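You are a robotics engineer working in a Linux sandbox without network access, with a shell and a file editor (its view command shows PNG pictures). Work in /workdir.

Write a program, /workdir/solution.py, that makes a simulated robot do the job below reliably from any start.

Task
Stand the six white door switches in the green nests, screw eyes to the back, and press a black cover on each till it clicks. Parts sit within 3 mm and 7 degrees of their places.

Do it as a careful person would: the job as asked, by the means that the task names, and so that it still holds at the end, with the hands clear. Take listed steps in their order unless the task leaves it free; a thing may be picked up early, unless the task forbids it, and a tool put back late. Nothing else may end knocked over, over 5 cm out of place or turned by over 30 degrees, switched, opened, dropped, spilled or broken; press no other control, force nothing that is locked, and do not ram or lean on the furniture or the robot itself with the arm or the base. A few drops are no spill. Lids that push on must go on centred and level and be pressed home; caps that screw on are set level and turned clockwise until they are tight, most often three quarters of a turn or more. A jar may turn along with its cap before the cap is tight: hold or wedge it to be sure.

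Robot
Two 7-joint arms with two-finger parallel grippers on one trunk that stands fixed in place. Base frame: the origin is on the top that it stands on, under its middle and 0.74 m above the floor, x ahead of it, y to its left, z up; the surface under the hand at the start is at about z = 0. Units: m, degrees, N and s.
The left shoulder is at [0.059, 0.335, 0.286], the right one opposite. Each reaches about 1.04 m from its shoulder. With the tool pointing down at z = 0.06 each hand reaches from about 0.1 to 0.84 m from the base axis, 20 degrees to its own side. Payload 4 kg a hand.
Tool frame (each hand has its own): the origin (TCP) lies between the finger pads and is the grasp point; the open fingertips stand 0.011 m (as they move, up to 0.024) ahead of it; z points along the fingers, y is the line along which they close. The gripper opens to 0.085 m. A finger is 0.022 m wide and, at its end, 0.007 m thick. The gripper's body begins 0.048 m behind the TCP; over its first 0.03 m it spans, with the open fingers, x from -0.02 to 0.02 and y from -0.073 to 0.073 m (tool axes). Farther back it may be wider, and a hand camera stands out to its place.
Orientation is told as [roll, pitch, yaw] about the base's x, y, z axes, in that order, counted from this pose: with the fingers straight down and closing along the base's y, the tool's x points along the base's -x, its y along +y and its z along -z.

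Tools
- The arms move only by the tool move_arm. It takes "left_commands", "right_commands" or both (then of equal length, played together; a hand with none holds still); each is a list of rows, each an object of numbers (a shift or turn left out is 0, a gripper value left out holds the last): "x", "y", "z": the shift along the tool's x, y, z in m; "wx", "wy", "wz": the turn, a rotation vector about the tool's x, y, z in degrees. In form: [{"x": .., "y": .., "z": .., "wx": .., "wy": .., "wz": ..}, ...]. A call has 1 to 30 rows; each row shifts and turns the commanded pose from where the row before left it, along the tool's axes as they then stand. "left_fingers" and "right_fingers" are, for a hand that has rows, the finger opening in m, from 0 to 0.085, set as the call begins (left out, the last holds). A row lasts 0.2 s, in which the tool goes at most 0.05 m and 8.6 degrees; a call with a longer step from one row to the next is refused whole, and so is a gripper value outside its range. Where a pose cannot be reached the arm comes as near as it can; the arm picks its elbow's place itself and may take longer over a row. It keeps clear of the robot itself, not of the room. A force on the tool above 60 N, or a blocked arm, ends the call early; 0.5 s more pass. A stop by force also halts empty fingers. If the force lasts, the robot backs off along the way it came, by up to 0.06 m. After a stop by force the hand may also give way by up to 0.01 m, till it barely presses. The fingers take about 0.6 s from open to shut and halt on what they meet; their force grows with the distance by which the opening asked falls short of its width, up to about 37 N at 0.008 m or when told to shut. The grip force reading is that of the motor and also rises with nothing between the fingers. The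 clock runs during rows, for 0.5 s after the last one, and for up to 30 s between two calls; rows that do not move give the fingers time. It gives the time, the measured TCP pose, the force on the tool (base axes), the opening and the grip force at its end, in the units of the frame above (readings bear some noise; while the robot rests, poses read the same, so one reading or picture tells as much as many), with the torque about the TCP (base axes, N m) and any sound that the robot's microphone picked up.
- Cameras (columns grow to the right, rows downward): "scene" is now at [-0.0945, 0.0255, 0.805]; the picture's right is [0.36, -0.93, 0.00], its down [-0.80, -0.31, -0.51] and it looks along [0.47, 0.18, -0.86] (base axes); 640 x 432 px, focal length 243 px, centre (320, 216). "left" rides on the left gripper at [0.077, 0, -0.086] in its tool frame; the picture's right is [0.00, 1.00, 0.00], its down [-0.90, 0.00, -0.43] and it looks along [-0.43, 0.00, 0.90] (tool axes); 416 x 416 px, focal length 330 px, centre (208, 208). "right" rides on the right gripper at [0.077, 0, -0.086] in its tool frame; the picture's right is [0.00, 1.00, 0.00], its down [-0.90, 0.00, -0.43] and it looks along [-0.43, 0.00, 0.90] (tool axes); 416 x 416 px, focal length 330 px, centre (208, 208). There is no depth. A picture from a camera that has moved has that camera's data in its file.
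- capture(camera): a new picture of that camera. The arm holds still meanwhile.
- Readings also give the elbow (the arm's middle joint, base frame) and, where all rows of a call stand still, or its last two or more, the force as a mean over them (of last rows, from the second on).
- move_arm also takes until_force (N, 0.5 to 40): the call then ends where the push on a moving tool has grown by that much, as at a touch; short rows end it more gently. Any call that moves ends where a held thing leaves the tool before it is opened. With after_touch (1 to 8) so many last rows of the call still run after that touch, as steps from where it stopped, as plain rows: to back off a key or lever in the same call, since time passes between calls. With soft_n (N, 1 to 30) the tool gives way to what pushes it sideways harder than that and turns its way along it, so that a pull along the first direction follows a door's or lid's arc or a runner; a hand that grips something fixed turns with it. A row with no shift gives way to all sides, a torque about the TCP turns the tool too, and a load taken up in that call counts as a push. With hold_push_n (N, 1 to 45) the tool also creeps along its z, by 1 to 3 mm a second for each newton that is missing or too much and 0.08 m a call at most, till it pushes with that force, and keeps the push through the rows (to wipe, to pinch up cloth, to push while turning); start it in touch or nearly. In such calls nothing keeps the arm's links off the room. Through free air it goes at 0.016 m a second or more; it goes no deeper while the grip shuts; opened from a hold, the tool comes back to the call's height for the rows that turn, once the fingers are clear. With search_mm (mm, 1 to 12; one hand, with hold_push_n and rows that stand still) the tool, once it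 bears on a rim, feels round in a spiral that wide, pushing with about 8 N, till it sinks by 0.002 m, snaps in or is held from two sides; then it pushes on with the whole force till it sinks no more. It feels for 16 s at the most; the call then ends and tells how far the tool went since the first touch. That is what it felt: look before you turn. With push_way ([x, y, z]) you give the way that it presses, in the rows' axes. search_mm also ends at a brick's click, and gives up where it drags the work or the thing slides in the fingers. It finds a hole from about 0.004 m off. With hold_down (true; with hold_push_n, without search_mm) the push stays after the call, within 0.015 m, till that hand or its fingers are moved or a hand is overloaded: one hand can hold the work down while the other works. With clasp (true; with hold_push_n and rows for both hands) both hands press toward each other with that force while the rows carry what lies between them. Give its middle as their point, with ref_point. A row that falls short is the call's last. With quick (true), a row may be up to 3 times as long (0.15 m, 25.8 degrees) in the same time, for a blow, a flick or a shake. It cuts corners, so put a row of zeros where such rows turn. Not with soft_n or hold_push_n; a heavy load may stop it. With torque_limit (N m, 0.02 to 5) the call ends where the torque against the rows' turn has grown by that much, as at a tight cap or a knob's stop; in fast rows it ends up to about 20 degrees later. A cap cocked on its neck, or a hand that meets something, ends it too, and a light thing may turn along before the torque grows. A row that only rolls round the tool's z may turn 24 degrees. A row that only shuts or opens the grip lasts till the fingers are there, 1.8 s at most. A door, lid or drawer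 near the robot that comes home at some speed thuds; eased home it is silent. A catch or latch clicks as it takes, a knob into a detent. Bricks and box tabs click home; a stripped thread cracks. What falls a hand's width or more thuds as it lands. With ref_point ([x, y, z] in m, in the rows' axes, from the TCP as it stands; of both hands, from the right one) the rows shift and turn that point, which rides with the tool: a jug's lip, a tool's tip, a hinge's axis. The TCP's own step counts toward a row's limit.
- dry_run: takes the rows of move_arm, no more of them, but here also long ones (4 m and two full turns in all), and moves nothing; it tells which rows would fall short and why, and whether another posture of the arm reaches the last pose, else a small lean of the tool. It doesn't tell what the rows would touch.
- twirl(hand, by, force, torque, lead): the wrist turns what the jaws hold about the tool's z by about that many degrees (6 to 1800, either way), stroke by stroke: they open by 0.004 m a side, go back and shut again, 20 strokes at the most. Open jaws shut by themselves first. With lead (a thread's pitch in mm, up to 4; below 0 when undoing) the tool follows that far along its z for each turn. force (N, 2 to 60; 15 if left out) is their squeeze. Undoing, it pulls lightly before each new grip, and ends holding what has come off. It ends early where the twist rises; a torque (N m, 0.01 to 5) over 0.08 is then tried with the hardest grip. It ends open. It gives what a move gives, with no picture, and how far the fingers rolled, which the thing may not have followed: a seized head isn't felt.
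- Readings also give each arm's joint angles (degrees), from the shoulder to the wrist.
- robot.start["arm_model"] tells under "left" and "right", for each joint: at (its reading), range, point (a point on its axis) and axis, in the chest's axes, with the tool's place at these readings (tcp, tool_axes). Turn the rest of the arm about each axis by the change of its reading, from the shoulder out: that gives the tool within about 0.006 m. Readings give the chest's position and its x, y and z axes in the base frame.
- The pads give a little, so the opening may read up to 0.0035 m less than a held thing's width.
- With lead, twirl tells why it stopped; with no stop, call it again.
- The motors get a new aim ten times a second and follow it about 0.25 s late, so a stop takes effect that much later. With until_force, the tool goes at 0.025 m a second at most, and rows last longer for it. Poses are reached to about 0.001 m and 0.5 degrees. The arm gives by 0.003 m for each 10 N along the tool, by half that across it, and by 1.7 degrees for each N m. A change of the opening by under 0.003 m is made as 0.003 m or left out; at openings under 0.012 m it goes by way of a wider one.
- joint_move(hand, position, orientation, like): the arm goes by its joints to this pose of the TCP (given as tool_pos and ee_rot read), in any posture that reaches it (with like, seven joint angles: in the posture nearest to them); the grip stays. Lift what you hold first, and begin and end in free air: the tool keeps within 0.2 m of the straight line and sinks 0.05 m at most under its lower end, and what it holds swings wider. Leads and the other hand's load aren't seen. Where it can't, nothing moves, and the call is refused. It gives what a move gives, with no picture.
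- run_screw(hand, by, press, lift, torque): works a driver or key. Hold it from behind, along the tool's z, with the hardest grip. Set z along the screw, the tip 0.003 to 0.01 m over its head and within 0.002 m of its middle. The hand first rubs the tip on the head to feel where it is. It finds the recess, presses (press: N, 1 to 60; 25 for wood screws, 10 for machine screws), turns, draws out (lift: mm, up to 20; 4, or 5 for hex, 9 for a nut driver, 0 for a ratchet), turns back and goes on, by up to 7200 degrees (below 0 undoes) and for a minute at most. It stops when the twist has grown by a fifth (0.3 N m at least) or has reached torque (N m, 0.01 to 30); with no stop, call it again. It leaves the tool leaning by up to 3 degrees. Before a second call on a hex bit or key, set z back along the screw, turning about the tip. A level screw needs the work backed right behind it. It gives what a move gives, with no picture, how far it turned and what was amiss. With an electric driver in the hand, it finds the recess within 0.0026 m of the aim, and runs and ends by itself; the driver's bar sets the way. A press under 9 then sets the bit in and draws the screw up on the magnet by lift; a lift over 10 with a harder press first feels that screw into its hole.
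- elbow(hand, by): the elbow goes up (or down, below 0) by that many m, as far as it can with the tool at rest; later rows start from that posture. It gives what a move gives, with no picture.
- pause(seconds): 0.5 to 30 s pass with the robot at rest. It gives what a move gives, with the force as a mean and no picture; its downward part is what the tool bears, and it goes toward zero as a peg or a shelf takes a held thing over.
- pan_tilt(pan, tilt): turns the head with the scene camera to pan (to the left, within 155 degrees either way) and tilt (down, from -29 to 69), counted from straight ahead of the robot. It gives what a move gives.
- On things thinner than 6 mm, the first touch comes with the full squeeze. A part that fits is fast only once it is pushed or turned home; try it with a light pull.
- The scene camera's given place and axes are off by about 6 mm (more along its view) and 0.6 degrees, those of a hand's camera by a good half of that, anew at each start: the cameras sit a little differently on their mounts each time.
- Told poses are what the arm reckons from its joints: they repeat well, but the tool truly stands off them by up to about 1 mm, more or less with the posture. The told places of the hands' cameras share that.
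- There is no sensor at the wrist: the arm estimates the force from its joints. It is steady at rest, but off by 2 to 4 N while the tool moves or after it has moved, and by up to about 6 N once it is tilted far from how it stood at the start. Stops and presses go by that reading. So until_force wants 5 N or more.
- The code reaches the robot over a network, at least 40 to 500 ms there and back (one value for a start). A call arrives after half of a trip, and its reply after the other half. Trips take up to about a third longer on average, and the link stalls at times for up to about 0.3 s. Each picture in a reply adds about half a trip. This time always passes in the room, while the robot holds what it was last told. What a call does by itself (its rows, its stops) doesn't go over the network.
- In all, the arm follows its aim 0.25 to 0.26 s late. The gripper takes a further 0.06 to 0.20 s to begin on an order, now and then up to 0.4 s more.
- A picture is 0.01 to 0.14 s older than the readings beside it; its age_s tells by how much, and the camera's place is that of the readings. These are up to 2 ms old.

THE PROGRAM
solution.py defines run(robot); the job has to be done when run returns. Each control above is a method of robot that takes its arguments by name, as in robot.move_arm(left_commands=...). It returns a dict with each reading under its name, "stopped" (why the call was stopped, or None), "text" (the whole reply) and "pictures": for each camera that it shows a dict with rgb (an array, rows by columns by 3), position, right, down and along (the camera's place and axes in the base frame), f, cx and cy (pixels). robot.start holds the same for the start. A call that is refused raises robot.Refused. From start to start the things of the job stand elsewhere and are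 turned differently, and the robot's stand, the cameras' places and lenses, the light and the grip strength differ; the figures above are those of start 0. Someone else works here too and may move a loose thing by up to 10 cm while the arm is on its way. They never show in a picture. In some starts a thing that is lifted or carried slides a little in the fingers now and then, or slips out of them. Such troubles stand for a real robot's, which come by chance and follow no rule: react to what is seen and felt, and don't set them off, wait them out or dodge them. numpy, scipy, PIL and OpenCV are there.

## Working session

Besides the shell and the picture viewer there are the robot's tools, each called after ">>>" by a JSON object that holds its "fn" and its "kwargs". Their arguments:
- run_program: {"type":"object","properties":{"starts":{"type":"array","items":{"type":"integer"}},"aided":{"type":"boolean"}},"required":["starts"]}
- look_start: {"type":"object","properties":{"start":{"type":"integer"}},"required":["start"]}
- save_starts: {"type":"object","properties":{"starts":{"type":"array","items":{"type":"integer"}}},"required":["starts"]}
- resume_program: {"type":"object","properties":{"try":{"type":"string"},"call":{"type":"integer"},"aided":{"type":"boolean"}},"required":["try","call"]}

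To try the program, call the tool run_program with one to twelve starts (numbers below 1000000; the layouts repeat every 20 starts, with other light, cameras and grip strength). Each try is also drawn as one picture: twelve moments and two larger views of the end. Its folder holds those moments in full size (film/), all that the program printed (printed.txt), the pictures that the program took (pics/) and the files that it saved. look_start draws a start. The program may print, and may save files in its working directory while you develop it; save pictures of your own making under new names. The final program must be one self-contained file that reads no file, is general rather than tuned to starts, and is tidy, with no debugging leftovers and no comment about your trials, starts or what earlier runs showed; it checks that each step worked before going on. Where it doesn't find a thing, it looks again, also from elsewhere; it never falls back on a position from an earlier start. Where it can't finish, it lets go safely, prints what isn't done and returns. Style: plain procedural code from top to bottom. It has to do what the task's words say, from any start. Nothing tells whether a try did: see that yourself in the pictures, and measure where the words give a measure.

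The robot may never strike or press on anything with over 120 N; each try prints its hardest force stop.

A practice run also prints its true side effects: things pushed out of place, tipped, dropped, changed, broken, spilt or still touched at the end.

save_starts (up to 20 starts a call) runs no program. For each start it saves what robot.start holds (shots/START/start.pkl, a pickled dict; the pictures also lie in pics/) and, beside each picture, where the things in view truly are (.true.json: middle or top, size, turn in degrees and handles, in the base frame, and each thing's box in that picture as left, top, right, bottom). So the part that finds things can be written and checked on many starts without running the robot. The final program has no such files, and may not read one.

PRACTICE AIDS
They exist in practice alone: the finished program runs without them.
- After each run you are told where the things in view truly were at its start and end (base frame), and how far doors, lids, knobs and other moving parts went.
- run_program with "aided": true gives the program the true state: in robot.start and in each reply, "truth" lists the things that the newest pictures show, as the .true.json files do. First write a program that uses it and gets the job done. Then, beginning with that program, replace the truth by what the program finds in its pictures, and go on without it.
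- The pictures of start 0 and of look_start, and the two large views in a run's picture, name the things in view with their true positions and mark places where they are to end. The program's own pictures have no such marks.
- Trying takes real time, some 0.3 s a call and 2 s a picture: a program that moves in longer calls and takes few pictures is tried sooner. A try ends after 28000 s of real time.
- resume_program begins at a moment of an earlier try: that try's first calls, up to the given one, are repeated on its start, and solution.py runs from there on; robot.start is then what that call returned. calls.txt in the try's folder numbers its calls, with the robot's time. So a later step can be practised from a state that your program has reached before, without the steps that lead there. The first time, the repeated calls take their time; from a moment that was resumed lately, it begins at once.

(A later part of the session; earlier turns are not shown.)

>>> {"fn": "run_program", "kwargs": {"starts": [2,4,6,7,8,9,10,11,12,13,14,15]}}

```text
start 2: the program ran to its end; ended at 452 s after 309 calls; force stops 0; side effects: none; picture: runs/008_start2/film.png
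truly, at the start (base frame, m): white door switch middle [0.242, 0.089, 0.008], turned 13.0 degrees; white door switch middle [0.242, 0.024, 0.008], turned 1.0 degrees; white door switch middle [0.322, 0.087, 0.008], turned -20.0 degrees; white door switch middle [0.322, 0.024, 0.008], turned -4.0 degrees; white door switch middle [0.402, 0.087, 0.008], turned -20.0 degrees; white door switch middle [0.402, 0.024, 0.008], turned 7.0 degrees; black switch cover middle [0.169, 0.223, 0.008], turned 145.0 degrees; black switch cover middle [0.378, 0.465, 0.008], turned -55.0 degrees; black switch cover middle [0.198, 0.346, 0.008], turned 37.0 degrees; black switch cover middle [0.329, 0.401, 0.008], turned 167.0 degrees; black switch cover middle [0.28, 0.483, 0.008], turned 29.0 degrees; sixth switch plunger middle [0.406, 0.025, 0.031], slid to 0.0 (shut 0.0, open 0.008); fourth switch plunger middle [0.326, 0.024, 0.031], slid to 0.0 (shut 0.0, open 0.008); fifth switch plunger middle [0.405, 0.086, 0.031], slid to 0.0 (shut 0.0, open 0.008); third switch plunger middle [0.325, 0.086, 0.031], slid to 0.0 (shut 0.0, open 0.008); steel spring middle [0.333, -0.105, 0.007], turned -90.0 degrees
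truly, at the end (base frame, m): white door switch middle [0.289, 0.284, 0.024], turned 0.0 degrees; white door switch middle [0.289, 0.23, 0.024], turned 0.0 degrees; black switch cover middle [0.289, 0.23, 0.041], turned 0.0 degrees; black switch cover middle [0.363, 0.23, 0.041], turned 0.0 degrees; black switch cover middle [0.289, 0.176, 0.041], turned 0.0 degrees; black switch cover middle [0.289, 0.284, 0.041], turned 0.0 degrees; black switch cover middle [0.363, 0.175, 0.041], turned -2.0 degrees; black switch cover middle [0.363, 0.284, 0.041], turned 0.0 degrees; leaflet middle [0.537, -0.28, 0.133], turned -90.0 degrees; red push seal middle [0.234, 0.692, 0.018], turned -90.0 degrees; red push seal middle [0.186, 0.692, 0.018], turned -90.0 degrees; white terminal base middle [0.333, -0.165, 0.014], turned -82.0 degrees; black plunger middle [0.263, -0.183, 0.035], turned -90.0 degrees; yellow slider middle [0.388, -0.14, 0.008], turned -100.0 degrees; leaflet middle [0.467, 0.86, 0.133], turned -90.0 degrees; brass contact middle [0.263, -0.141, 0.02], turned -90.0 degrees
truly, parts that move: sixth switch plunger slides from 0 (shut) to 8 (open) mm: 0 at the start, 0 to 0 on the way, 0 at the end; fourth switch plunger slides from 0 (shut) to 8 (open) mm: 0 at the start, 0 to 0 on the way, 0 at the end; fifth switch plunger slides from 0 (shut) to 8 (open) mm: 0 at the start, 0 to 7.5 on the way, 0 at the end; third switch plunger slides from 0 (shut) to 8 (open) mm: 0 at the start, 0 to 0 on the way, 0 at the end; second cover tip slides from 0 (shut) to 4 (open) mm: 0 at the start, 0 to 0 on the way, 0 at the end; third cover tip slides from 0 (shut) to 4 (open) mm: 0 at the start, 0 to 0 on the way, 0 at the end; fourth cover tip slides from 0 (shut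) to 4 (open) mm: 0 at the start, 0 to 0 on the way, 0 at the end; sixth cover tip slides from 0 (shut) to 4 (open) mm: 0 at the start, 0 to 0 on the way, 0 at the end
6 of 6 switches stand in their nests, and 6 of 6 covers are pressed on.

start 4: the program ran to its end; ended at 441 s after 307 calls; force stops 0; side effects: none; picture: runs/008_start4/film.png
truly, at the start (base frame, m): white door switch middle [0.242, 0.089, 0.008], turned 13.0 degrees; white door switch middle [0.242, 0.024, 0.008], turned 1.0 degrees; white door switch middle [0.322, 0.087, 0.008], turned -20.0 degrees; white door switch middle [0.322, 0.024, 0.008], turned -4.0 degrees; white door switch middle [0.402, 0.087, 0.008], turned -20.0 degrees; white door switch middle [0.402, 0.024, 0.008], turned 7.0 degrees; black switch cover middle [0.191, 0.154, 0.008], turned 144.0 degrees; black switch cover middle [0.214, 0.238, 0.008], turned -45.0 degrees; black switch cover middle [0.266, 0.458, 0.008], turned 35.0 degrees; black switch cover middle [0.336, 0.354, 0.008], turned -23.0 degrees; black switch cover middle [0.141, 0.221, 0.008], turned -118.0 degrees; sixth switch plunger middle [0.406, 0.025, 0.031], slid to 0.0 (shut 0.0, open 0.008); fourth switch plunger middle [0.326, 0.024, 0.031], slid to 0.0 (shut 0.0, open 0.008); fifth switch plunger middle [0.405, 0.086, 0.031], slid to 0.0 (shut 0.0, open 0.008); third switch plunger middle [0.325, 0.086, 0.031], slid to 0.0 (shut 0.0, open 0.008); steel spring middle [0.333, -0.105, 0.007], turned -90.0 degrees
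truly, at the end (base frame, m): black switch cover middle [0.289, 0.23, 0.041], turned 0.0 degrees; black switch cover middle [0.363, 0.176, 0.041], turned 0.0 degrees; black switch cover middle [0.363, 0.285, 0.041], turned 0.0 degrees; black switch cover middle [0.363, 0.23, 0.041], turned 0.0 degrees; black switch cover middle [0.288, 0.284, 0.041], turned 0.0 degrees; black switch cover middle [0.289, 0.176, 0.041], turned 0.0 degrees; leaflet middle [0.537, -0.28, 0.133], turned -90.0 degrees; white terminal base middle [0.333, -0.165, 0.014], turned -82.0 degrees; black plunger middle [0.263, -0.183, 0.035], turned -90.0 degrees; yellow slider middle [0.388, -0.14, 0.008], turned -100.0 degrees; leaflet middle [0.466, 0.86, 0.133], turned -90.0 degrees; brass contact middle [0.263, -0.141, 0.02], turned -90.0 degrees; steel spring middle [0.333, -0.105, 0.007], turned -90.0 degrees; brass contact middle [0.263, -0.103, 0.02], turned -90.0 degrees; long divider middle [0.103, 0.752, 0.019], turned -90.0 degrees
truly, parts that move: sixth switch plunger slides from 0 (shut) to 8 (open) mm: 0 at the start, 0 to 0 on the way, 0 at the end; fourth switch plunger slides from 0 (shut) to 8 (open) mm: 0 at the start, 0 to 0 on the way, 0 at the end; fifth switch plunger slides from 0 (shut) to 8 (open) mm: 0 at the start, 0 to 7.4 on the way, 0 at the end; third switch plunger slides from 0 (shut) to 8 (open) mm: 0 at the start, 0 to 0 on the way, 0 at the end; third cover tip slides from 0 (shut) to 4 (open) mm: 0 at the start, 0 to 0 on the way, 0 at the end; fourth cover tip slides from 0 (shut) to 4 (open) mm: 0 at the start, 0 to 0 on the way, 0 at the end; sixth cover tip slides from 0 (shut) to 4 (open) mm: 0 at the start, 0 to 0 on the way, 0 at the end; first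 cover tip slides from 0 (shut) to 4 (open) mm: 0 at the start, 0 to 0 on the way, 0 at the end
6 of 6 switches stand in their nests, and 6 of 6 covers are pressed on.

start 6: the program ran to its end; ended at 510 s after 313 calls; force stops 0; side effects: none; picture: runs/008_start6/film.png
truly, at the start (base frame, m): white door switch middle [0.242, 0.039, 0.008], turned 13.0 degrees; white door switch middle [0.242, -0.026, 0.008], turned 1.0 degrees; white door switch middle [0.322, 0.037, 0.008], turned -20.0 degrees; white door switch middle [0.322, -0.026, 0.008], turned -4.0 degrees; white door switch middle [0.402, 0.037, 0.008], turned -20.0 degrees; white door switch middle [0.402, -0.026, 0.008], turned 7.0 degrees; black switch cover middle [0.146, 0.114, 0.008], turned -179.0 degrees; black switch cover middle [0.226, 0.304, 0.008], turned -145.0 degrees; black switch cover middle [0.145, 0.242, 0.008], turned 156.0 degrees; black switch cover middle [0.462, 0.435, 0.008], turned -33.0 degrees; black switch cover middle [0.39, 0.421, 0.008], turned -39.0 degrees; black switch cover middle [0.155, 0.355, 0.008], turned 57.0 degrees; fifth switch plunger middle [0.405, 0.036, 0.031], slid to 0.0 (shut 0.0, open 0.008); third switch plunger middle [0.325, 0.036, 0.031], slid to 0.0 (shut 0.0, open 0.008); sixth switch plunger middle [0.406, -0.025, 0.031], slid to 0.0 (shut 0.0, open 0.008); fourth switch plunger middle [0.326, -0.026, 0.031], slid to 0.0 (shut 0.0, open 0.008)
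truly, at the end (base frame, m): black switch cover middle [0.288, 0.18, 0.041], turned 0.0 degrees; black switch cover middle [0.363, 0.126, 0.041], turned 0.0 degrees; black switch cover middle [0.289, 0.235, 0.041], turned 0.0 degrees; black switch cover middle [0.363, 0.235, 0.041], turned 0.0 degrees; black switch cover middle [0.363, 0.18, 0.041], turned 0.0 degrees; black switch cover middle [0.289, 0.127, 0.041], turned 0.0 degrees; leaflet middle [0.537, -0.33, 0.133], turned -90.0 degrees; white terminal base middle [0.333, -0.215, 0.014], turned -82.0 degrees; yellow slider middle [0.388, -0.19, 0.008], turned -100.0 degrees; leaflet middle [0.467, 0.81, 0.133], turned -90.0 degrees; black plunger middle [0.263, -0.233, 0.035], turned -90.0 degrees; brass contact middle [0.263, -0.191, 0.02], turned -90.0 degrees; steel spring middle [0.333, -0.155, 0.007], turned -90.0 degrees; brass contact middle [0.263, -0.153, 0.02], turned -90.0 degrees; grey returnable box middle [0.214, 0.804, 0.02], turned -90.0 degrees; long divider middle [0.103, 0.702, 0.019], turned -90.0 degrees
truly, parts that move: fifth switch plunger slides from 0 (shut) to 8 (open) mm: 0 at the start, 0 to 0 on the way, 0 at the end; third switch plunger slides from 0 (shut) to 8 (open) mm: 0 at the start, 0 to 0 on the way, 0 at the end; sixth switch plunger slides from 0 (shut) to 8 (open) mm: 0 at the start, 0 to 0 on the way, 0 at the end; fourth switch plunger slides from 0 (shut) to 8 (open) mm: 0 at the start, 0 to 6.3 on the way, 0 at the end; fifth cover tip slides from 0 (shut) to 4 (open) mm: 0 at the start, 0 to 0 on the way, 0 at the end; fourth cover tip slides from 0 (shut) to 4 (open) mm: 0 at the start, 0 to 0 on the way, 0 at the end; first cover tip slides from 0 (shut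) to 4 (open) mm: 0 at the start, 0 to 0 on the way, 0 at the end; third cover tip slides from 0 (shut) to 4 (open) mm: 0 at the start, 0 to 0 on the way, 0 at the end
6 of 6 switches stand in their nests, and 6 of 6 covers are pressed on.

start 7: the program ran to its end; ended at 519 s after 322 calls; force stops 0; side effects: none; picture: runs/008_start7/film.png
truly, at the start (base frame, m): white door switch middle [0.192, -0.061, 0.008], turned 13.0 degrees; white door switch middle [0.192, -0.126, 0.008], turned 1.0 degrees; white door switch middle [0.272, -0.063, 0.008], turned -20.0 degrees; white door switch middle [0.272, -0.126, 0.008], turned -4.0 degrees; white door switch middle [0.352, -0.063, 0.008], turned -20.0 degrees; white door switch middle [0.352, -0.126, 0.008], turned 7.0 degrees; black switch cover middle [0.28, 0.205, 0.008], turned 105.0 degrees; black switch cover middle [0.173, 0.174, 0.008], turned -109.0 degrees; black switch cover middle [-0.001, 0.218, 0.008], turned 144.0 degrees; black switch cover middle [0.13, 0.091, 0.008], turned -106.0 degrees; black switch cover middle [0.293, 0.326, 0.008], turned 122.0 degrees; black switch cover middle [0.109, 0.188, 0.008], turned 177.0 degrees; leaflet middle [0.541, 0.142, 0.133], turned -78.0 degrees; sixth switch plunger middle [0.356, -0.125, 0.031], slid to 0.0 (shut 0.0, open 0.008); fifth switch plunger middle [0.355, -0.064, 0.031], slid to 0.0 (shut 0.0, open 0.008); yellow slider middle [0.338, -0.29, 0.008], turned -100.0 degrees
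truly, at the end (base frame, m): white door switch middle [0.239, 0.08, 0.024], turned 0.0 degrees; white door switch middle [0.239, 0.135, 0.024], turned 0.0 degrees; white door switch middle [0.238, 0.025, 0.024], turned -1.0 degrees; white door switch middle [0.313, 0.134, 0.024], turned 0.0 degrees; white door switch middle [0.313, 0.08, 0.024], turned 0.0 degrees; black switch cover middle [0.313, 0.08, 0.041], turned 0.0 degrees; black switch cover middle [0.173, 0.174, 0.008], turned -109.0 degrees; black switch cover middle [0.313, 0.026, 0.041], turned 0.0 degrees; black switch cover middle [0.239, 0.08, 0.041], turned 0.0 degrees; black switch cover middle [0.313, 0.134, 0.041], turned 0.0 degrees; black switch cover middle [0.239, 0.135, 0.041], turned 0.0 degrees; leaflet middle [0.487, -0.43, 0.133], turned -90.0 degrees; leaflet middle [0.416, 0.71, 0.133], turned -90.0 degrees; yellow slider middle [0.338, -0.29, 0.008], turned -100.0 degrees; white terminal base middle [0.283, -0.315, 0.014], turned -82.0 degrees; steel spring middle [0.283, -0.255, 0.007], turned -90.0 degrees
truly, parts that move: sixth switch plunger slides from 0 (shut) to 8 (open) mm: 0 at the start, 0 to 0 on the way, 0 at the end; fifth switch plunger slides from 0 (shut) to 8 (open) mm: 0 at the start, 0 to 0 on the way, 0 at the end; fifth cover tip slides from 0 (shut) to 4 (open) mm: 0 at the start, 0 to 0 on the way, 0 at the end; first cover tip slides from 0 (shut) to 4 (open) mm: 0 at the start, 0 to 0 on the way, 0 at the end; second cover tip slides from 0 (shut) to 4 (open) mm: 0 at the start, 0 to 0 on the way, 0 at the end; sixth cover tip slides from 0 (shut) to 4 (open) mm: 0 at the start, 0 to 0 on the way, 0 at the end; fourth cover tip slides from 0 (shut) to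 4 (open) mm: 0 at the start, 0 to 0 on the way, 0 at the end; first switch plunger slides from 0 (shut) to 8 (open) mm: 0 at the start, 0 to 0 on the way, 0 at the end
6 of 6 switches stand in their nests, and 5 of 6 covers are pressed on.

start 8: the program ran to its end; ended at 476 s after 537 calls; force stops 0; side effects: none; picture: runs/008_start8/film.png
truly, at the start (base frame, m): white door switch middle [0.242, 0.089, 0.008], turned 13.0 degrees; white door switch middle [0.242, 0.024, 0.008], turned 1.0 degrees; white door switch middle [0.322, 0.087, 0.008], turned -20.0 degrees; white door switch middle [0.322, 0.024, 0.008], turned -4.0 degrees; white door switch middle [0.402, 0.087, 0.008], turned -20.0 degrees; white door switch middle [0.402, 0.024, 0.008], turned 7.0 degrees; black switch cover middle [0.163, 0.272, 0.008], turned -24.0 degrees; black switch cover middle [0.484, 0.474, 0.008], turned -146.0 degrees; black switch cover middle [0.207, 0.216, 0.008], turned 9.0 degrees; black switch cover middle [0.378, 0.388, 0.008], turned -88.0 degrees; second cover tip middle [0.496, 0.482, 0.018], slid to 0.0 (shut 0.0, open 0.004); sixth switch plunger middle [0.406, 0.025, 0.031], slid to 0.0 (shut 0.0, open 0.008); fourth switch plunger middle [0.326, 0.024, 0.031], slid to 0.0 (shut 0.0, open 0.008); fifth switch plunger middle [0.405, 0.086, 0.031], slid to 0.0 (shut 0.0, open 0.008); third switch plunger middle [0.325, 0.086, 0.031], slid to 0.0 (shut 0.0, open 0.008); leaflet middle [0.467, 0.86, 0.133], turned -90.0 degrees
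truly, at the end (base frame, m): white door switch middle [0.289, 0.176, 0.024], turned 0.0 degrees; white door switch middle [0.363, 0.176, 0.024], turned 1.0 degrees; black switch cover middle [0.289, 0.284, 0.041], turned 0.0 degrees; black switch cover middle [0.363, 0.23, 0.041], turned 0.0 degrees; black switch cover middle [0.289, 0.23, 0.041], turned 0.0 degrees; black switch cover middle [0.363, 0.285, 0.041], turned 0.0 degrees; black switch cover middle [0.363, 0.176, 0.041], turned 0.0 degrees; leaflet middle [0.537, -0.28, 0.133], turned -90.0 degrees; white terminal base middle [0.333, -0.165, 0.014], turned -82.0 degrees; black plunger middle [0.263, -0.183, 0.035], turned -90.0 degrees; yellow slider middle [0.388, -0.14, 0.008], turned -100.0 degrees; leaflet middle [0.467, 0.86, 0.133], turned -90.0 degrees; brass contact middle [0.263, -0.141, 0.02], turned -90.0 degrees; steel spring middle [0.333, -0.105, 0.007], turned -90.0 degrees; brass contact middle [0.263, -0.103, 0.02], turned -90.0 degrees; long divider middle [0.103, 0.752, 0.019], turned -90.0 degrees
truly, parts that move: second cover tip slides from 0 (shut) to 4 (open) mm: 0 at the start, 0 to 0 on the way, 0 at the end; sixth switch plunger slides from 0 (shut) to 8 (open) mm: 0 at the start, 0 to 0 on the way, 0 at the end; fourth switch plunger slides from 0 (shut) to 8 (open) mm: 0 at the start, 0 to 0 on the way, 0 at the end; fifth switch plunger slides from 0 (shut) to 8 (open) mm: 0 at the start, 0 to 0 on the way, 0 at the end; third switch plunger slides from 0 (shut) to 8 (open) mm: 0 at the start, 0 to 0 on the way, 0 at the end; fifth cover tip slides from 0 (shut) to 4 (open) mm: 0 at the start, 0 to 0 on the way, 0 at the end; third cover tip slides from 0 (shut) to 4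 (open) mm: 0 at the start, 0 to 0 on the way, 0 at the end; sixth cover tip slides from 0 (shut) to 4 (open) mm: 0 at the start, 0 to 0 on the way, 0 at the end
6 of 6 switches stand in their nests, and 5 of 6 covers are pressed on.

start 9: the program ran to its end; ended at 483 s after 316 calls; force stops 0; side effects: none; picture: runs/008_start9/film.png
truly, at the start (base frame, m): white door switch middle [0.242, -0.061, 0.008], turned 13.0 degrees; white door switch middle [0.242, -0.126, 0.008], turned 1.0 degrees; white door switch middle [0.322, -0.063, 0.008], turned -20.0 degrees; white door switch middle [0.322, -0.126, 0.008], turned -4.0 degrees; white door switch middle [0.402, -0.063, 0.008], turned -20.0 degrees; white door switch middle [0.402, -0.126, 0.008], turned 7.0 degrees; black switch cover middle [0.217, 0.011, 0.008], turned 68.0 degrees; black switch cover middle [0.297, 0.261, 0.008], turned 0.0 degrees; black switch cover middle [0.137, 0.029, 0.008], turned 120.0 degrees; black switch cover middle [0.166, 0.158, 0.008], turned -64.0 degrees; black switch cover middle [0.126, 0.253, 0.008], turned -43.0 degrees; black switch cover middle [0.212, 0.09, 0.008], turned 175.0 degrees; sixth switch plunger middle [0.406, -0.125, 0.031], slid to 0.0 (shut 0.0, open 0.008); leaflet middle [0.537, -0.43, 0.133], turned -90.0 degrees; leaflet middle [0.565, 0.036, 0.133], turned -86.0 degrees; yellow slider middle [0.388, -0.29, 0.008], turned -100.0 degrees
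truly, at the end (base frame, m): white door switch middle [0.289, 0.026, 0.024], turned 0.0 degrees; white door switch middle [0.289, 0.135, 0.024], turned 0.0 degrees; white door switch middle [0.362, 0.027, 0.024], turned 0.0 degrees; white door switch middle [0.289, 0.08, 0.024], turned -1.0 degrees; white door switch middle [0.363, 0.135, 0.024], turned 0.0 degrees; white door switch middle [0.363, 0.08, 0.024], turned 0.0 degrees; black switch cover middle [0.217, 0.011, 0.008], turned 68.0 degrees; black switch cover middle [0.363, 0.135, 0.041], turned 0.0 degrees; black switch cover middle [0.289, 0.08, 0.041], turned -1.0 degrees; black switch cover middle [0.362, 0.027, 0.041], turned 0.0 degrees; black switch cover middle [0.363, 0.08, 0.041], turned 0.0 degrees; black switch cover middle [0.289, 0.135, 0.041], turned 0.0 degrees; leaflet middle [0.537, -0.43, 0.133], turned -90.0 degrees; leaflet middle [0.467, 0.71, 0.133], turned -90.0 degrees; yellow slider middle [0.388, -0.29, 0.008], turned -100.0 degrees; red push seal middle [0.234, 0.542, 0.018], turned -90.0 degrees
truly, parts that move: sixth switch plunger slides from 0 (shut) to 8 (open) mm: 0 at the start, 0 to 0 on the way, 0 at the end; fourth cover tip slides from 0 (shut) to 4 (open) mm: 0 at the start, 0 to 0 on the way, 0 at the end; sixth cover tip slides from 0 (shut) to 4 (open) mm: 0 at the start, 0 to 0 on the way, 0 at the end; fifth cover tip slides from 0 (shut) to 4 (open) mm: 0 at the start, 0 to 0 on the way, 0 at the end; first switch plunger slides from 0 (shut) to 8 (open) mm: 0 at the start, 0 to 0 on the way, 0 at the end; first cover tip slides from 0 (shut) to 4 (open) mm: 0 at the start, 0 to 0 on the way, 0 at the end; third cover tip slides from 0 (shut) to 4 (open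) mm: 0 at the start, 0 to 0 on the way, 0 at the end; second switch plunger slides from 0 (shut) to 8 (open) mm: 0 at the start, 0 to 0 on the way, 0 at the end
6 of 6 switches stand in their nests, and 5 of 6 covers are pressed on.

start 10: the program ran to its end; ended at 464 s after 292 calls; force stops 0; side effects: none; picture: runs/008_start10/film.png
truly, at the start (base frame, m): white door switch middle [0.192, -0.061, 0.008], turned 13.0 degrees; white door switch middle [0.192, -0.126, 0.008], turned 1.0 degrees; white door switch middle [0.272, -0.063, 0.008], turned -20.0 degrees; white door switch middle [0.272, -0.126, 0.008], turned -4.0 degrees; white door switch middle [0.352, -0.063, 0.008], turned -20.0 degrees; white door switch middle [0.352, -0.126, 0.008], turned 7.0 degrees; black switch cover middle [0.014, 0.16, 0.008], turned -26.0 degrees; black switch cover middle [0.152, 0.179, 0.008], turned -99.0 degrees; black switch cover middle [0.273, 0.303, 0.008], turned 5.0 degrees; black switch cover middle [0.422, 0.336, 0.008], turned -94.0 degrees; black switch cover middle [0.238, 0.225, 0.008], turned 115.0 degrees; black switch cover middle [0.105, 0.08, 0.008], turned -55.0 degrees; leaflet middle [0.539, 0.068, 0.133], turned -100.0 degrees; fifth switch plunger middle [0.355, -0.064, 0.031], slid to 0.0 (shut 0.0, open 0.008); sixth switch plunger middle [0.356, -0.125, 0.031], slid to 0.0 (shut 0.0, open 0.008); fourth cover tip middle [0.423, 0.349, 0.018], slid to 0.0 (shut 0.0, open 0.004)
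truly, at the end (base frame, m): white door switch middle [0.239, 0.081, 0.024], turned 0.0 degrees; white door switch middle [0.239, 0.134, 0.024], turned 0.0 degrees; white door switch middle [0.313, 0.135, 0.024], turned 0.0 degrees; white door switch middle [0.313, 0.081, 0.024], turned 0.0 degrees; white door switch middle [0.313, 0.026, 0.024], turned 0.0 degrees; black switch cover middle [0.239, 0.081, 0.041], turned 0.0 degrees; black switch cover middle [0.239, 0.134, 0.041], turned 0.0 degrees; black switch cover middle [0.313, 0.081, 0.041], turned 0.0 degrees; black switch cover middle [0.313, 0.135, 0.041], turned 0.0 degrees; black switch cover middle [0.313, 0.026, 0.041], turned 1.0 degrees; black switch cover middle [0.239, 0.026, 0.041], turned 0.0 degrees; leaflet middle [0.487, -0.43, 0.133], turned -90.0 degrees; leaflet middle [0.416, 0.71, 0.133], turned -90.0 degrees; yellow slider middle [0.338, -0.29, 0.008], turned -100.0 degrees; white terminal base middle [0.283, -0.315, 0.014], turned -82.0 degrees; steel spring middle [0.283, -0.255, 0.007], turned -90.0 degrees
truly, parts that move: fifth switch plunger slides from 0 (shut) to 8 (open) mm: 0 at the start, 0 to 0 on the way, 0 at the end; sixth switch plunger slides from 0 (shut) to 8 (open) mm: 0 at the start, 0 to 0 on the way, 0 at the end; fourth cover tip slides from 0 (shut) to 4 (open) mm: 0 at the start, 0 to 0 on the way, 0 at the end; third cover tip slides from 0 (shut) to 4 (open) mm: 0 at the start, 0 to 0 on the way, 0 at the end; second cover tip slides from 0 (shut) to 4 (open) mm: 0 at the start, 0 to 0 on the way, 0 at the end; fifth cover tip slides from 0 (shut) to 4 (open) mm: 0 at the start, 0 to 0 on the way, 0 at the end; sixth cover tip slides from 0 (shut) to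 4 (open) mm: 0 at the start, 0 to 0 on the way, 0 at the end; first cover tip slides from 0 (shut) to 4 (open) mm: 0 at the start, 0 to 0 on the way, 0 at the end
6 of 6 switches stand in their nests, and 6 of 6 covers are pressed on.

start 11: the program ran to its end; ended at 553 s after 346 calls; force stops 0; side effects: none; picture: runs/008_start11/film.png
truly, at the start (base frame, m): white door switch middle [0.242, -0.011, 0.008], turned 13.0 degrees; white door switch middle [0.242, -0.076, 0.008], turned 1.0 degrees; white door switch middle [0.322, -0.013, 0.008], turned -20.0 degrees; white door switch middle [0.322, -0.076, 0.008], turned -4.0 degrees; white door switch middle [0.402, -0.013, 0.008], turned -20.0 degrees; white door switch middle [0.402, -0.076, 0.008], turned 7.0 degrees; black switch cover middle [0.381, 0.391, 0.008], turned -171.0 degrees; black switch cover middle [0.366, 0.278, 0.008], turned -1.0 degrees; black switch cover middle [0.536, 0.383, 0.008], turned -130.0 degrees; black switch cover middle [0.277, 0.283, 0.008], turned 171.0 degrees; black switch cover middle [0.288, 0.396, 0.008], turned 157.0 degrees; black switch cover middle [0.215, 0.106, 0.008], turned 111.0 degrees; first cover tip middle [0.394, 0.393, 0.018], slid to 0.0 (shut 0.0, open 0.004); third cover tip middle [0.545, 0.394, 0.018], slid to 0.0 (shut 0.0, open 0.004); fifth switch plunger middle [0.405, -0.014, 0.031], slid to 0.0 (shut 0.0, open 0.008); third switch plunger middle [0.325, -0.014, 0.031], slid to 0.0 (shut 0.0, open 0.008)
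truly, at the end (base frame, m): white door switch middle [0.289, 0.076, 0.024], turned 0.0 degrees; white door switch middle [0.288, 0.13, 0.024], turned 0.0 degrees; white door switch middle [0.289, 0.184, 0.024], turned 0.0 degrees; black switch cover middle [0.363, 0.13, 0.041], turned 0.0 degrees; black switch cover middle [0.289, 0.184, 0.041], turned 0.0 degrees; black switch cover middle [0.363, 0.184, 0.041], turned 0.0 degrees; black switch cover middle [0.288, 0.13, 0.041], turned -1.0 degrees; black switch cover middle [0.363, 0.076, 0.041], turned 0.0 degrees; black switch cover middle [0.215, 0.106, 0.008], turned 111.0 degrees; leaflet middle [0.537, -0.38, 0.133], turned -90.0 degrees; leaflet middle [0.467, 0.76, 0.133], turned -90.0 degrees; yellow slider middle [0.388, -0.24, 0.008], turned -100.0 degrees; white terminal base middle [0.333, -0.265, 0.014], turned -82.0 degrees; black plunger middle [0.263, -0.283, 0.035], turned -90.0 degrees; steel spring middle [0.333, -0.205, 0.007], turned -90.0 degrees; brass contact middle [0.263, -0.203, 0.02], turned -90.0 degrees
truly, parts that move: first cover tip slides from 0 (shut) to 4 (open) mm: 0 at the start, 0 to 0 on the way, 0 at the end; third cover tip slides from 0 (shut) to 4 (open) mm: 0 at the start, 0 to 0 on the way, 0 at the end; fifth switch plunger slides from 0 (shut) to 8 (open) mm: 0 at the start, 0 to 0 on the way, 0 at the end; third switch plunger slides from 0 (shut) to 8 (open) mm: 0 at the start, 0 to 0 on the way, 0 at the end; second cover tip slides from 0 (shut) to 4 (open) mm: 0 at the start, 0 to 0 on the way, 0 at the end; fifth cover tip slides from 0 (shut) to 4 (open) mm: 0 at the start, 0 to 0 on the way, 0 at the end; sixth cover tip slides from 0 (shut) to 4 (open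) mm: 0 at the start, 0 to 0 on the way, 0 at the end; second switch plunger slides from 0 (shut) to 8 (open) mm: 0 at the start, 0 to 6.8 on the way, 0 at the end
6 of 6 switches stand in their nests, and 5 of 6 covers are pressed on.

start 12: the program ran to its end; ended at 447 s after 299 calls; force stops 0; side effects: none; picture: runs/008_start12/film.png
truly, at the start (base frame, m): white door switch middle [0.192, -0.061, 0.008], turned 13.0 degrees; white door switch middle [0.192, -0.126, 0.008], turned 1.0 degrees; white door switch middle [0.272, -0.063, 0.008], turned -20.0 degrees; white door switch middle [0.272, -0.126, 0.008], turned -4.0 degrees; white door switch middle [0.352, -0.063, 0.008], turned -20.0 degrees; white door switch middle [0.352, -0.126, 0.008], turned 7.0 degrees; black switch cover middle [0.086, 0.202, 0.008], turned 8.0 degrees; black switch cover middle [0.345, 0.342, 0.008], turned 38.0 degrees; black switch cover middle [0.205, 0.303, 0.008], turned 0.0 degrees; black switch cover middle [0.475, 0.308, 0.008], turned -56.0 degrees; black switch cover middle [0.127, 0.124, 0.008], turned 61.0 degrees; black switch cover middle [0.308, 0.195, 0.008], turned 105.0 degrees; fourth cover tip middle [0.467, 0.319, 0.018], slid to 0.0 (shut 0.0, open 0.004); leaflet middle [0.508, 0.044, 0.133], turned -87.0 degrees; fifth switch plunger middle [0.355, -0.064, 0.031], slid to 0.0 (shut 0.0, open 0.008); sixth switch plunger middle [0.356, -0.125, 0.031], slid to 0.0 (shut 0.0, open 0.008)
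truly, at the end (base frame, m): white door switch middle [0.239, 0.08, 0.024], turned 0.0 degrees; white door switch middle [0.239, 0.135, 0.024], turned 0.0 degrees; white door switch middle [0.313, 0.133, 0.024], turned 0.0 degrees; white door switch middle [0.239, 0.026, 0.024], turned 0.0 degrees; white door switch middle [0.313, 0.081, 0.024], turned 0.0 degrees; white door switch middle [0.313, 0.026, 0.024], turned 0.0 degrees; black switch cover middle [0.239, 0.08, 0.041], turned 0.0 degrees; black switch cover middle [0.313, 0.081, 0.041], turned 0.0 degrees; black switch cover middle [0.313, 0.026, 0.041], turned 0.0 degrees; black switch cover middle [0.313, 0.134, 0.041], turned 0.0 degrees; black switch cover middle [0.239, 0.026, 0.041], turned 0.0 degrees; black switch cover middle [0.239, 0.134, 0.041], turned 0.0 degrees; leaflet middle [0.487, -0.43, 0.133], turned -90.0 degrees; leaflet middle [0.417, 0.71, 0.133], turned -90.0 degrees; yellow slider middle [0.338, -0.29, 0.008], turned -100.0 degrees; white terminal base middle [0.283, -0.315, 0.014], turned -82.0 degrees
truly, parts that move: fourth cover tip slides from 0 (shut) to 4 (open) mm: 0 at the start, 0 to 0 on the way, 0 at the end; fifth switch plunger slides from 0 (shut) to 8 (open) mm: 0 at the start, 0 to 0 on the way, 0 at the end; sixth switch plunger slides from 0 (shut) to 8 (open) mm: 0 at the start, 0 to 7.2 on the way, 0 at the end; second cover tip slides from 0 (shut) to 4 (open) mm: 0 at the start, 0 to 0 on the way, 0 at the end; sixth cover tip slides from 0 (shut) to 4 (open) mm: 0 at the start, 0 to 0 on the way, 0 at the end; third cover tip slides from 0 (shut) to 4 (open) mm: 0 at the start, 0 to 0 on the way, 0 at the end; fifth cover tip slides from 0 (shut) to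 4 (open) mm: 0 at the start, 0 to 0 on the way, 0 at the end; first cover tip slides from 0 (shut) to 4 (open) mm: 0 at the start, 0 to 0 on the way, 0 at the end
6 of 6 switches stand in their nests, and 6 of 6 covers are pressed on.

start 13: the program ran to its end; ended at 502 s after 332 calls; force stops 0; side effects: none; picture: runs/008_start13/film.png
truly, at the start (base frame, m): white door switch middle [0.242, -0.011, 0.008], turned 13.0 degrees; white door switch middle [0.242, -0.076, 0.008], turned 1.0 degrees; white door switch middle [0.322, -0.013, 0.008], turned -20.0 degrees; white door switch middle [0.322, -0.076, 0.008], turned -4.0 degrees; white door switch middle [0.402, -0.013, 0.008], turned -20.0 degrees; white door switch middle [0.402, -0.076, 0.008], turned 7.0 degrees; black switch cover middle [0.204, 0.113, 0.008], turned 19.0 degrees; black switch cover middle [0.347, 0.267, 0.008], turned -67.0 degrees; black switch cover middle [0.188, 0.294, 0.008], turned 157.0 degrees; black switch cover middle [0.32, 0.336, 0.008], turned -161.0 degrees; black switch cover middle [0.431, 0.329, 0.008], turned 148.0 degrees; black switch cover middle [0.407, 0.225, 0.008], turned 101.0 degrees; fifth switch plunger middle [0.405, -0.014, 0.031], slid to 0.0 (shut 0.0, open 0.008); third switch plunger middle [0.325, -0.014, 0.031], slid to 0.0 (shut 0.0, open 0.008); sixth switch plunger middle [0.406, -0.075, 0.031], slid to 0.0 (shut 0.0, open 0.008); fourth switch plunger middle [0.326, -0.076, 0.031], slid to 0.0 (shut 0.0, open 0.008)
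truly, at the end (base frame, m): white door switch middle [0.288, 0.076, 0.024], turned 0.0 degrees; white door switch middle [0.289, 0.13, 0.024], turned 0.0 degrees; white door switch middle [0.363, 0.184, 0.024], turned 0.0 degrees; white door switch middle [0.288, 0.184, 0.024], turned 0.0 degrees; white door switch middle [0.363, 0.13, 0.024], turned 0.0 degrees; white door switch middle [0.363, 0.076, 0.024], turned 0.0 degrees; black switch cover middle [0.289, 0.13, 0.041], turned 0.0 degrees; black switch cover middle [0.363, 0.076, 0.041], turned 0.0 degrees; black switch cover middle [0.288, 0.184, 0.041], turned 0.0 degrees; black switch cover middle [0.363, 0.13, 0.041], turned 0.0 degrees; black switch cover middle [0.363, 0.184, 0.041], turned 0.0 degrees; black switch cover middle [0.407, 0.225, 0.008], turned 101.0 degrees; leaflet middle [0.537, -0.38, 0.133], turned -90.0 degrees; leaflet middle [0.466, 0.76, 0.133], turned -90.0 degrees; yellow slider middle [0.388, -0.24, 0.008], turned -100.0 degrees; white terminal base middle [0.333, -0.265, 0.014], turned -82.0 degrees
truly, parts that move: fifth switch plunger slides from 0 (shut) to 8 (open) mm: 0 at the start, 0 to 7.6 on the way, 0 at the end; third switch plunger slides from 0 (shut) to 8 (open) mm: 0 at the start, 0 to 0 on the way, 0 at the end; sixth switch plunger slides from 0 (shut) to 8 (open) mm: 0 at the start, 0 to 0 on the way, 0 at the end; fourth switch plunger slides from 0 (shut) to 8 (open) mm: 0 at the start, 0 to 0 on the way, 0 at the end; fifth cover tip slides from 0 (shut) to 4 (open) mm: 0 at the start, 0 to 0 on the way, 0 at the end; fourth cover tip slides from 0 (shut) to 4 (open) mm: 0 at the start, 0 to 0 on the way, 0 at the end; second cover tip slides from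 0 (shut) to 4 (open) mm: 0 at the start, 0 to 0 on the way, 0 at the end; sixth cover tip slides from 0 (shut) to 4 (open) mm: 0 at the start, 0 to 0 on the way, 0 at the end
6 of 6 switches stand in their nests, and 5 of 6 covers are pressed on.

start 14: the program ran to its end; ended at 506 s after 310 calls; force stops 0; side effects: none; picture: runs/008_start14/film.png
truly, at the start (base frame, m): white door switch middle [0.242, -0.061, 0.008], turned 13.0 degrees; white door switch middle [0.242, -0.126, 0.008], turned 1.0 degrees; white door switch middle [0.322, -0.063, 0.008], turned -20.0 degrees; white door switch middle [0.322, -0.126, 0.008], turned -4.0 degrees; white door switch middle [0.402, -0.063, 0.008], turned -20.0 degrees; white door switch middle [0.402, -0.126, 0.008], turned 7.0 degrees; black switch cover middle [0.318, 0.254, 0.008], turned 121.0 degrees; black switch cover middle [0.185, 0.182, 0.008], turned -37.0 degrees; black switch cover middle [0.418, 0.181, 0.008], turned -65.0 degrees; black switch cover middle [0.404, 0.339, 0.008], turned 103.0 degrees; black switch cover middle [0.424, 0.107, 0.008], turned -91.0 degrees; black switch cover middle [0.188, 0.034, 0.008], turned -71.0 degrees; leaflet middle [0.568, 0.111, 0.133], turned -94.0 degrees; fourth cover tip middle [0.407, 0.325, 0.018], slid to 0.0 (shut 0.0, open 0.004); third cover tip middle [0.412, 0.194, 0.018], slid to 0.0 (shut 0.0, open 0.004); yellow slider middle [0.388, -0.29, 0.008], turned -100.0 degrees
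truly, at the end (base frame, m): white door switch middle [0.289, 0.026, 0.024], turned 0.0 degrees; white door switch middle [0.288, 0.134, 0.024], turned 0.0 degrees; white door switch middle [0.363, 0.026, 0.024], turned 0.0 degrees; white door switch middle [0.289, 0.08, 0.024], turned 0.0 degrees; white door switch middle [0.363, 0.135, 0.024], turned 2.0 degrees; white door switch middle [0.363, 0.079, 0.024], turned -1.0 degrees; black switch cover middle [0.363, 0.079, 0.041], turned -1.0 degrees; black switch cover middle [0.363, 0.026, 0.041], turned 0.0 degrees; black switch cover middle [0.418, 0.181, 0.008], turned -65.0 degrees; black switch cover middle [0.363, 0.135, 0.041], turned 2.0 degrees; black switch cover middle [0.424, 0.107, 0.008], turned -91.0 degrees; black switch cover middle [0.288, 0.134, 0.041], turned 0.0 degrees; leaflet middle [0.537, -0.43, 0.133], turned -90.0 degrees; leaflet middle [0.467, 0.71, 0.133], turned -90.0 degrees; yellow slider middle [0.388, -0.29, 0.008], turned -100.0 degrees; white terminal base middle [0.333, -0.315, 0.014], turned -82.0 degrees
truly, parts that move: fourth cover tip slides from 0 (shut) to 4 (open) mm: 0 at the start, 0 to 0 on the way, 0 at the end; third cover tip slides from 0 (shut) to 4 (open) mm: 0 at the start, 0 to 0 on the way, 0 at the end; fifth cover tip slides from 0 (shut) to 4 (open) mm: 0 at the start, 0 to 0 on the way, 0 at the end; second cover tip slides from 0 (shut) to 4 (open) mm: 0 at the start, 0 to 0 on the way, 0 at the end; sixth cover tip slides from 0 (shut) to 4 (open) mm: 0 at the start, 0 to 0 on the way, 0 at the end; first switch plunger slides from 0 (shut) to 8 (open) mm: 0 at the start, 0 to 0 on the way, 0 at the end; second switch plunger slides from 0 (shut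) to 8 (open) mm: 0 at the start, 0 to 0 on the way, 0 at the end; sixth switch plunger slides from 0 (shut) to 8 (open) mm: 0 at the start, 0 to 0 on the way, 0 at the end
6 of 6 switches stand in their nests, and 4 of 6 covers are pressed on.

start 15: the program ran to its end; ended at 492 s after 311 calls; force stops 0; side effects: none; picture: runs/008_start15/film.png
truly, at the start (base frame, m): white door switch middle [0.242, -0.011, 0.008], turned 13.0 degrees; white door switch middle [0.242, -0.076, 0.008], turned 1.0 degrees; white door switch middle [0.322, -0.013, 0.008], turned -20.0 degrees; white door switch middle [0.322, -0.076, 0.008], turned -4.0 degrees; white door switch middle [0.402, -0.013, 0.008], turned -20.0 degrees; white door switch middle [0.402, -0.076, 0.008], turned 7.0 degrees; black switch cover middle [0.13, 0.251, 0.008], turned -178.0 degrees; black switch cover middle [0.271, 0.33, 0.008], turned -9.0 degrees; black switch cover middle [0.166, 0.089, 0.008], turned -120.0 degrees; black switch cover middle [0.427, 0.097, 0.008], turned -87.0 degrees; black switch cover middle [0.225, 0.251, 0.008], turned -157.0 degrees; black switch cover middle [0.164, 0.167, 0.008], turned -9.0 degrees; sixth switch plunger middle [0.406, -0.075, 0.031], slid to 0.0 (shut 0.0, open 0.008); fourth switch plunger middle [0.326, -0.076, 0.031], slid to 0.0 (shut 0.0, open 0.008); fifth switch plunger middle [0.405, -0.014, 0.031], slid to 0.0 (shut 0.0, open 0.008); third switch plunger middle [0.325, -0.014, 0.031], slid to 0.0 (shut 0.0, open 0.008)
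truly, at the end (base frame, m): white door switch middle [0.288, 0.076, 0.024], turned 0.0 degrees; white door switch middle [0.289, 0.13, 0.024], turned 0.0 degrees; white door switch middle [0.363, 0.184, 0.024], turned 0.0 degrees; white door switch middle [0.289, 0.184, 0.024], turned 0.0 degrees; white door switch middle [0.363, 0.131, 0.024], turned 0.0 degrees; white door switch middle [0.363, 0.077, 0.024], turned 0.0 degrees; black switch cover middle [0.363, 0.077, 0.041], turned 0.0 degrees; black switch cover middle [0.363, 0.184, 0.041], turned 0.0 degrees; black switch cover middle [0.289, 0.13, 0.041], turned 0.0 degrees; black switch cover middle [0.427, 0.097, 0.008], turned -87.0 degrees; black switch cover middle [0.363, 0.131, 0.041], turned 0.0 degrees; black switch cover middle [0.289, 0.184, 0.041], turned 0.0 degrees; leaflet middle [0.537, -0.38, 0.133], turned -90.0 degrees; leaflet middle [0.466, 0.76, 0.133], turned -90.0 degrees; yellow slider middle [0.388, -0.24, 0.008], turned -100.0 degrees; white terminal base middle [0.333, -0.265, 0.014], turned -82.0 degrees
truly, parts that move: sixth switch plunger slides from 0 (shut) to 8 (open) mm: 0 at the start, 0 to 0 on the way, 0 at the end; fourth switch plunger slides from 0 (shut) to 8 (open) mm: 0 at the start, 0 to 0 on the way, 0 at the end; fifth switch plunger slides from 0 (shut) to 8 (open) mm: 0 at the start, 0 to 0 on the way, 0 at the end; third switch plunger slides from 0 (shut) to 8 (open) mm: 0 at the start, 0 to 0 on the way, 0 at the end; second cover tip slides from 0 (shut) to 4 (open) mm: 0 at the start, 0 to 0 on the way, 0 at the end; fourth cover tip slides from 0 (shut) to 4 (open) mm: 0 at the start, 0 to 0 on the way, 0 at the end; sixth cover tip slides from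 0 (shut) to 4 (open) mm: 0 at the start, 0 to 0 on the way, 0 at the end; third cover tip slides from 0 (shut) to 4 (open) mm: 0 at the start, 0 to 0 on the way, 0 at the end
6 of 6 switches stand in their nests, and 5 of 6 covers are pressed on.
```

```bash
cd /workdir; for s in 2 4 6 7 8 9 10 11 12 13 14 15; do echo == $s; grep "SLID\|FAILED\|NO PLAN\|not there\|gone\|no view\|park failed" runs/008_start$s/log.txt | cut -c1-200|head -12; grep -c " insert " runs/008_start$s/log.txt; grep -c " grip " runs/008_start$s/log.txt;  done
```

```text
== 2
6
13
== 4
6
13
== 6
6
13
== 7
188  435/ 35   in hand [0.45 (1.4 0 0.7 -0.1 -0.3 0)] [0.68 (1.5 -0 2.7 -0 6.1 0.1)] SLID
259  578/ 41   in hand [0.6 (0.1 -0 -0.5 -0.1 -0.4 0)] [0.71 (0.8 0 -1.9 -0 -0.8 -0)] SLID
271  601/ 42 NO PLAN [<173.1 173.9 0.6|0.1 -0.2 -109.2>]
296  660/ 51 NO PLAN [<173.8 174.5 0.5|-0.0 -0.1 -108.3>]
6
11
== 8
252  510/ 42 park failed right
276  556/ 44 NO PLAN [<148.5 492.0 0.1|-0.6 -0.2 37.4> <128.1 405.5 -0.1|-0.4 -0.3 14.2>]
323  589/ 45 no view of [410 150]
364  628/ 46 no view of [130 170]
404  660/ 48 no view of [160 -110]
492  790/ 58 NO PLAN [<148.5 492.6 0.1|-0.8 -0.6 36.6>]
6
12
== 9
234  505/ 40   in hand [0.44 (-0.3 -0 -0.4 -0.1 -0.2 -0.1)] [0.57 (0.3 -0.1 -1.7 -0.1 -0.9 -0)] SLID
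267  571/ 43 NO PLAN [<217.0 11.0 0.1|0.5 0.3 67.4>]
292  629/ 48 NO PLAN [<217.5 12.2 -0.2|0.5 0.1 67.2>]
6
11
== 10
6
12
== 11
270  594/ 47 NO PLAN [<214.0 106.0 -0.2|0.0 0.1 110.9>]
303  656/ 54 NO PLAN [<214.1 107.0 -0.1|0.4 0.1 111.0>]
6
11
== 12
 59  192/ 26   in hand [0.57 (0.3 -0.1 0.3 0.3 0.1 -0.2)] [0.72 (0.5 -0.1 1.2 0.4 4.1 -0.2)] SLID
241  540/ 46   in hand [0.6 (0.4 0.1 -0.3 -0 -0.4 0.1)] [0.74 (1.4 0.1 -2.1 0.1 -0.7 -0.2)] SLID
6
12
== 13
153  344/ 38   gone cover <444.1 320.7 0.8|0.3 -0.2 149.1>
153  346/ 40 not there
279  575/ 51 NO PLAN [<408.1 224.0 0.6|-0.4 0.2 101.6>]
308  631/ 59 NO PLAN [<406.4 223.0 0.7|-0.8 0.8 101.6>]
6
11
== 14
242  511/ 46 NO PLAN [<417.8 180.8 0.0|0.0 -0.1 -64.9> <423.9 108.4 -0.1|-0.1 -0.4 -91.5>]
278  595/ 57 not there
285  608/ 59 NO PLAN [<418.1 181.2 0.2|0.3 -0.5 -64.7> <424.0 107.0 0.5|0.1 0.0 -90.9>]
6
10
== 15
262  572/ 45 NO PLAN [<427.8 98.9 0.1|-0.1 -0.3 -87.3>]
288  631/ 50 NO PLAN [<428.0 98.3 0.3|-0.1 -0.4 -87.3>]
6
11
```

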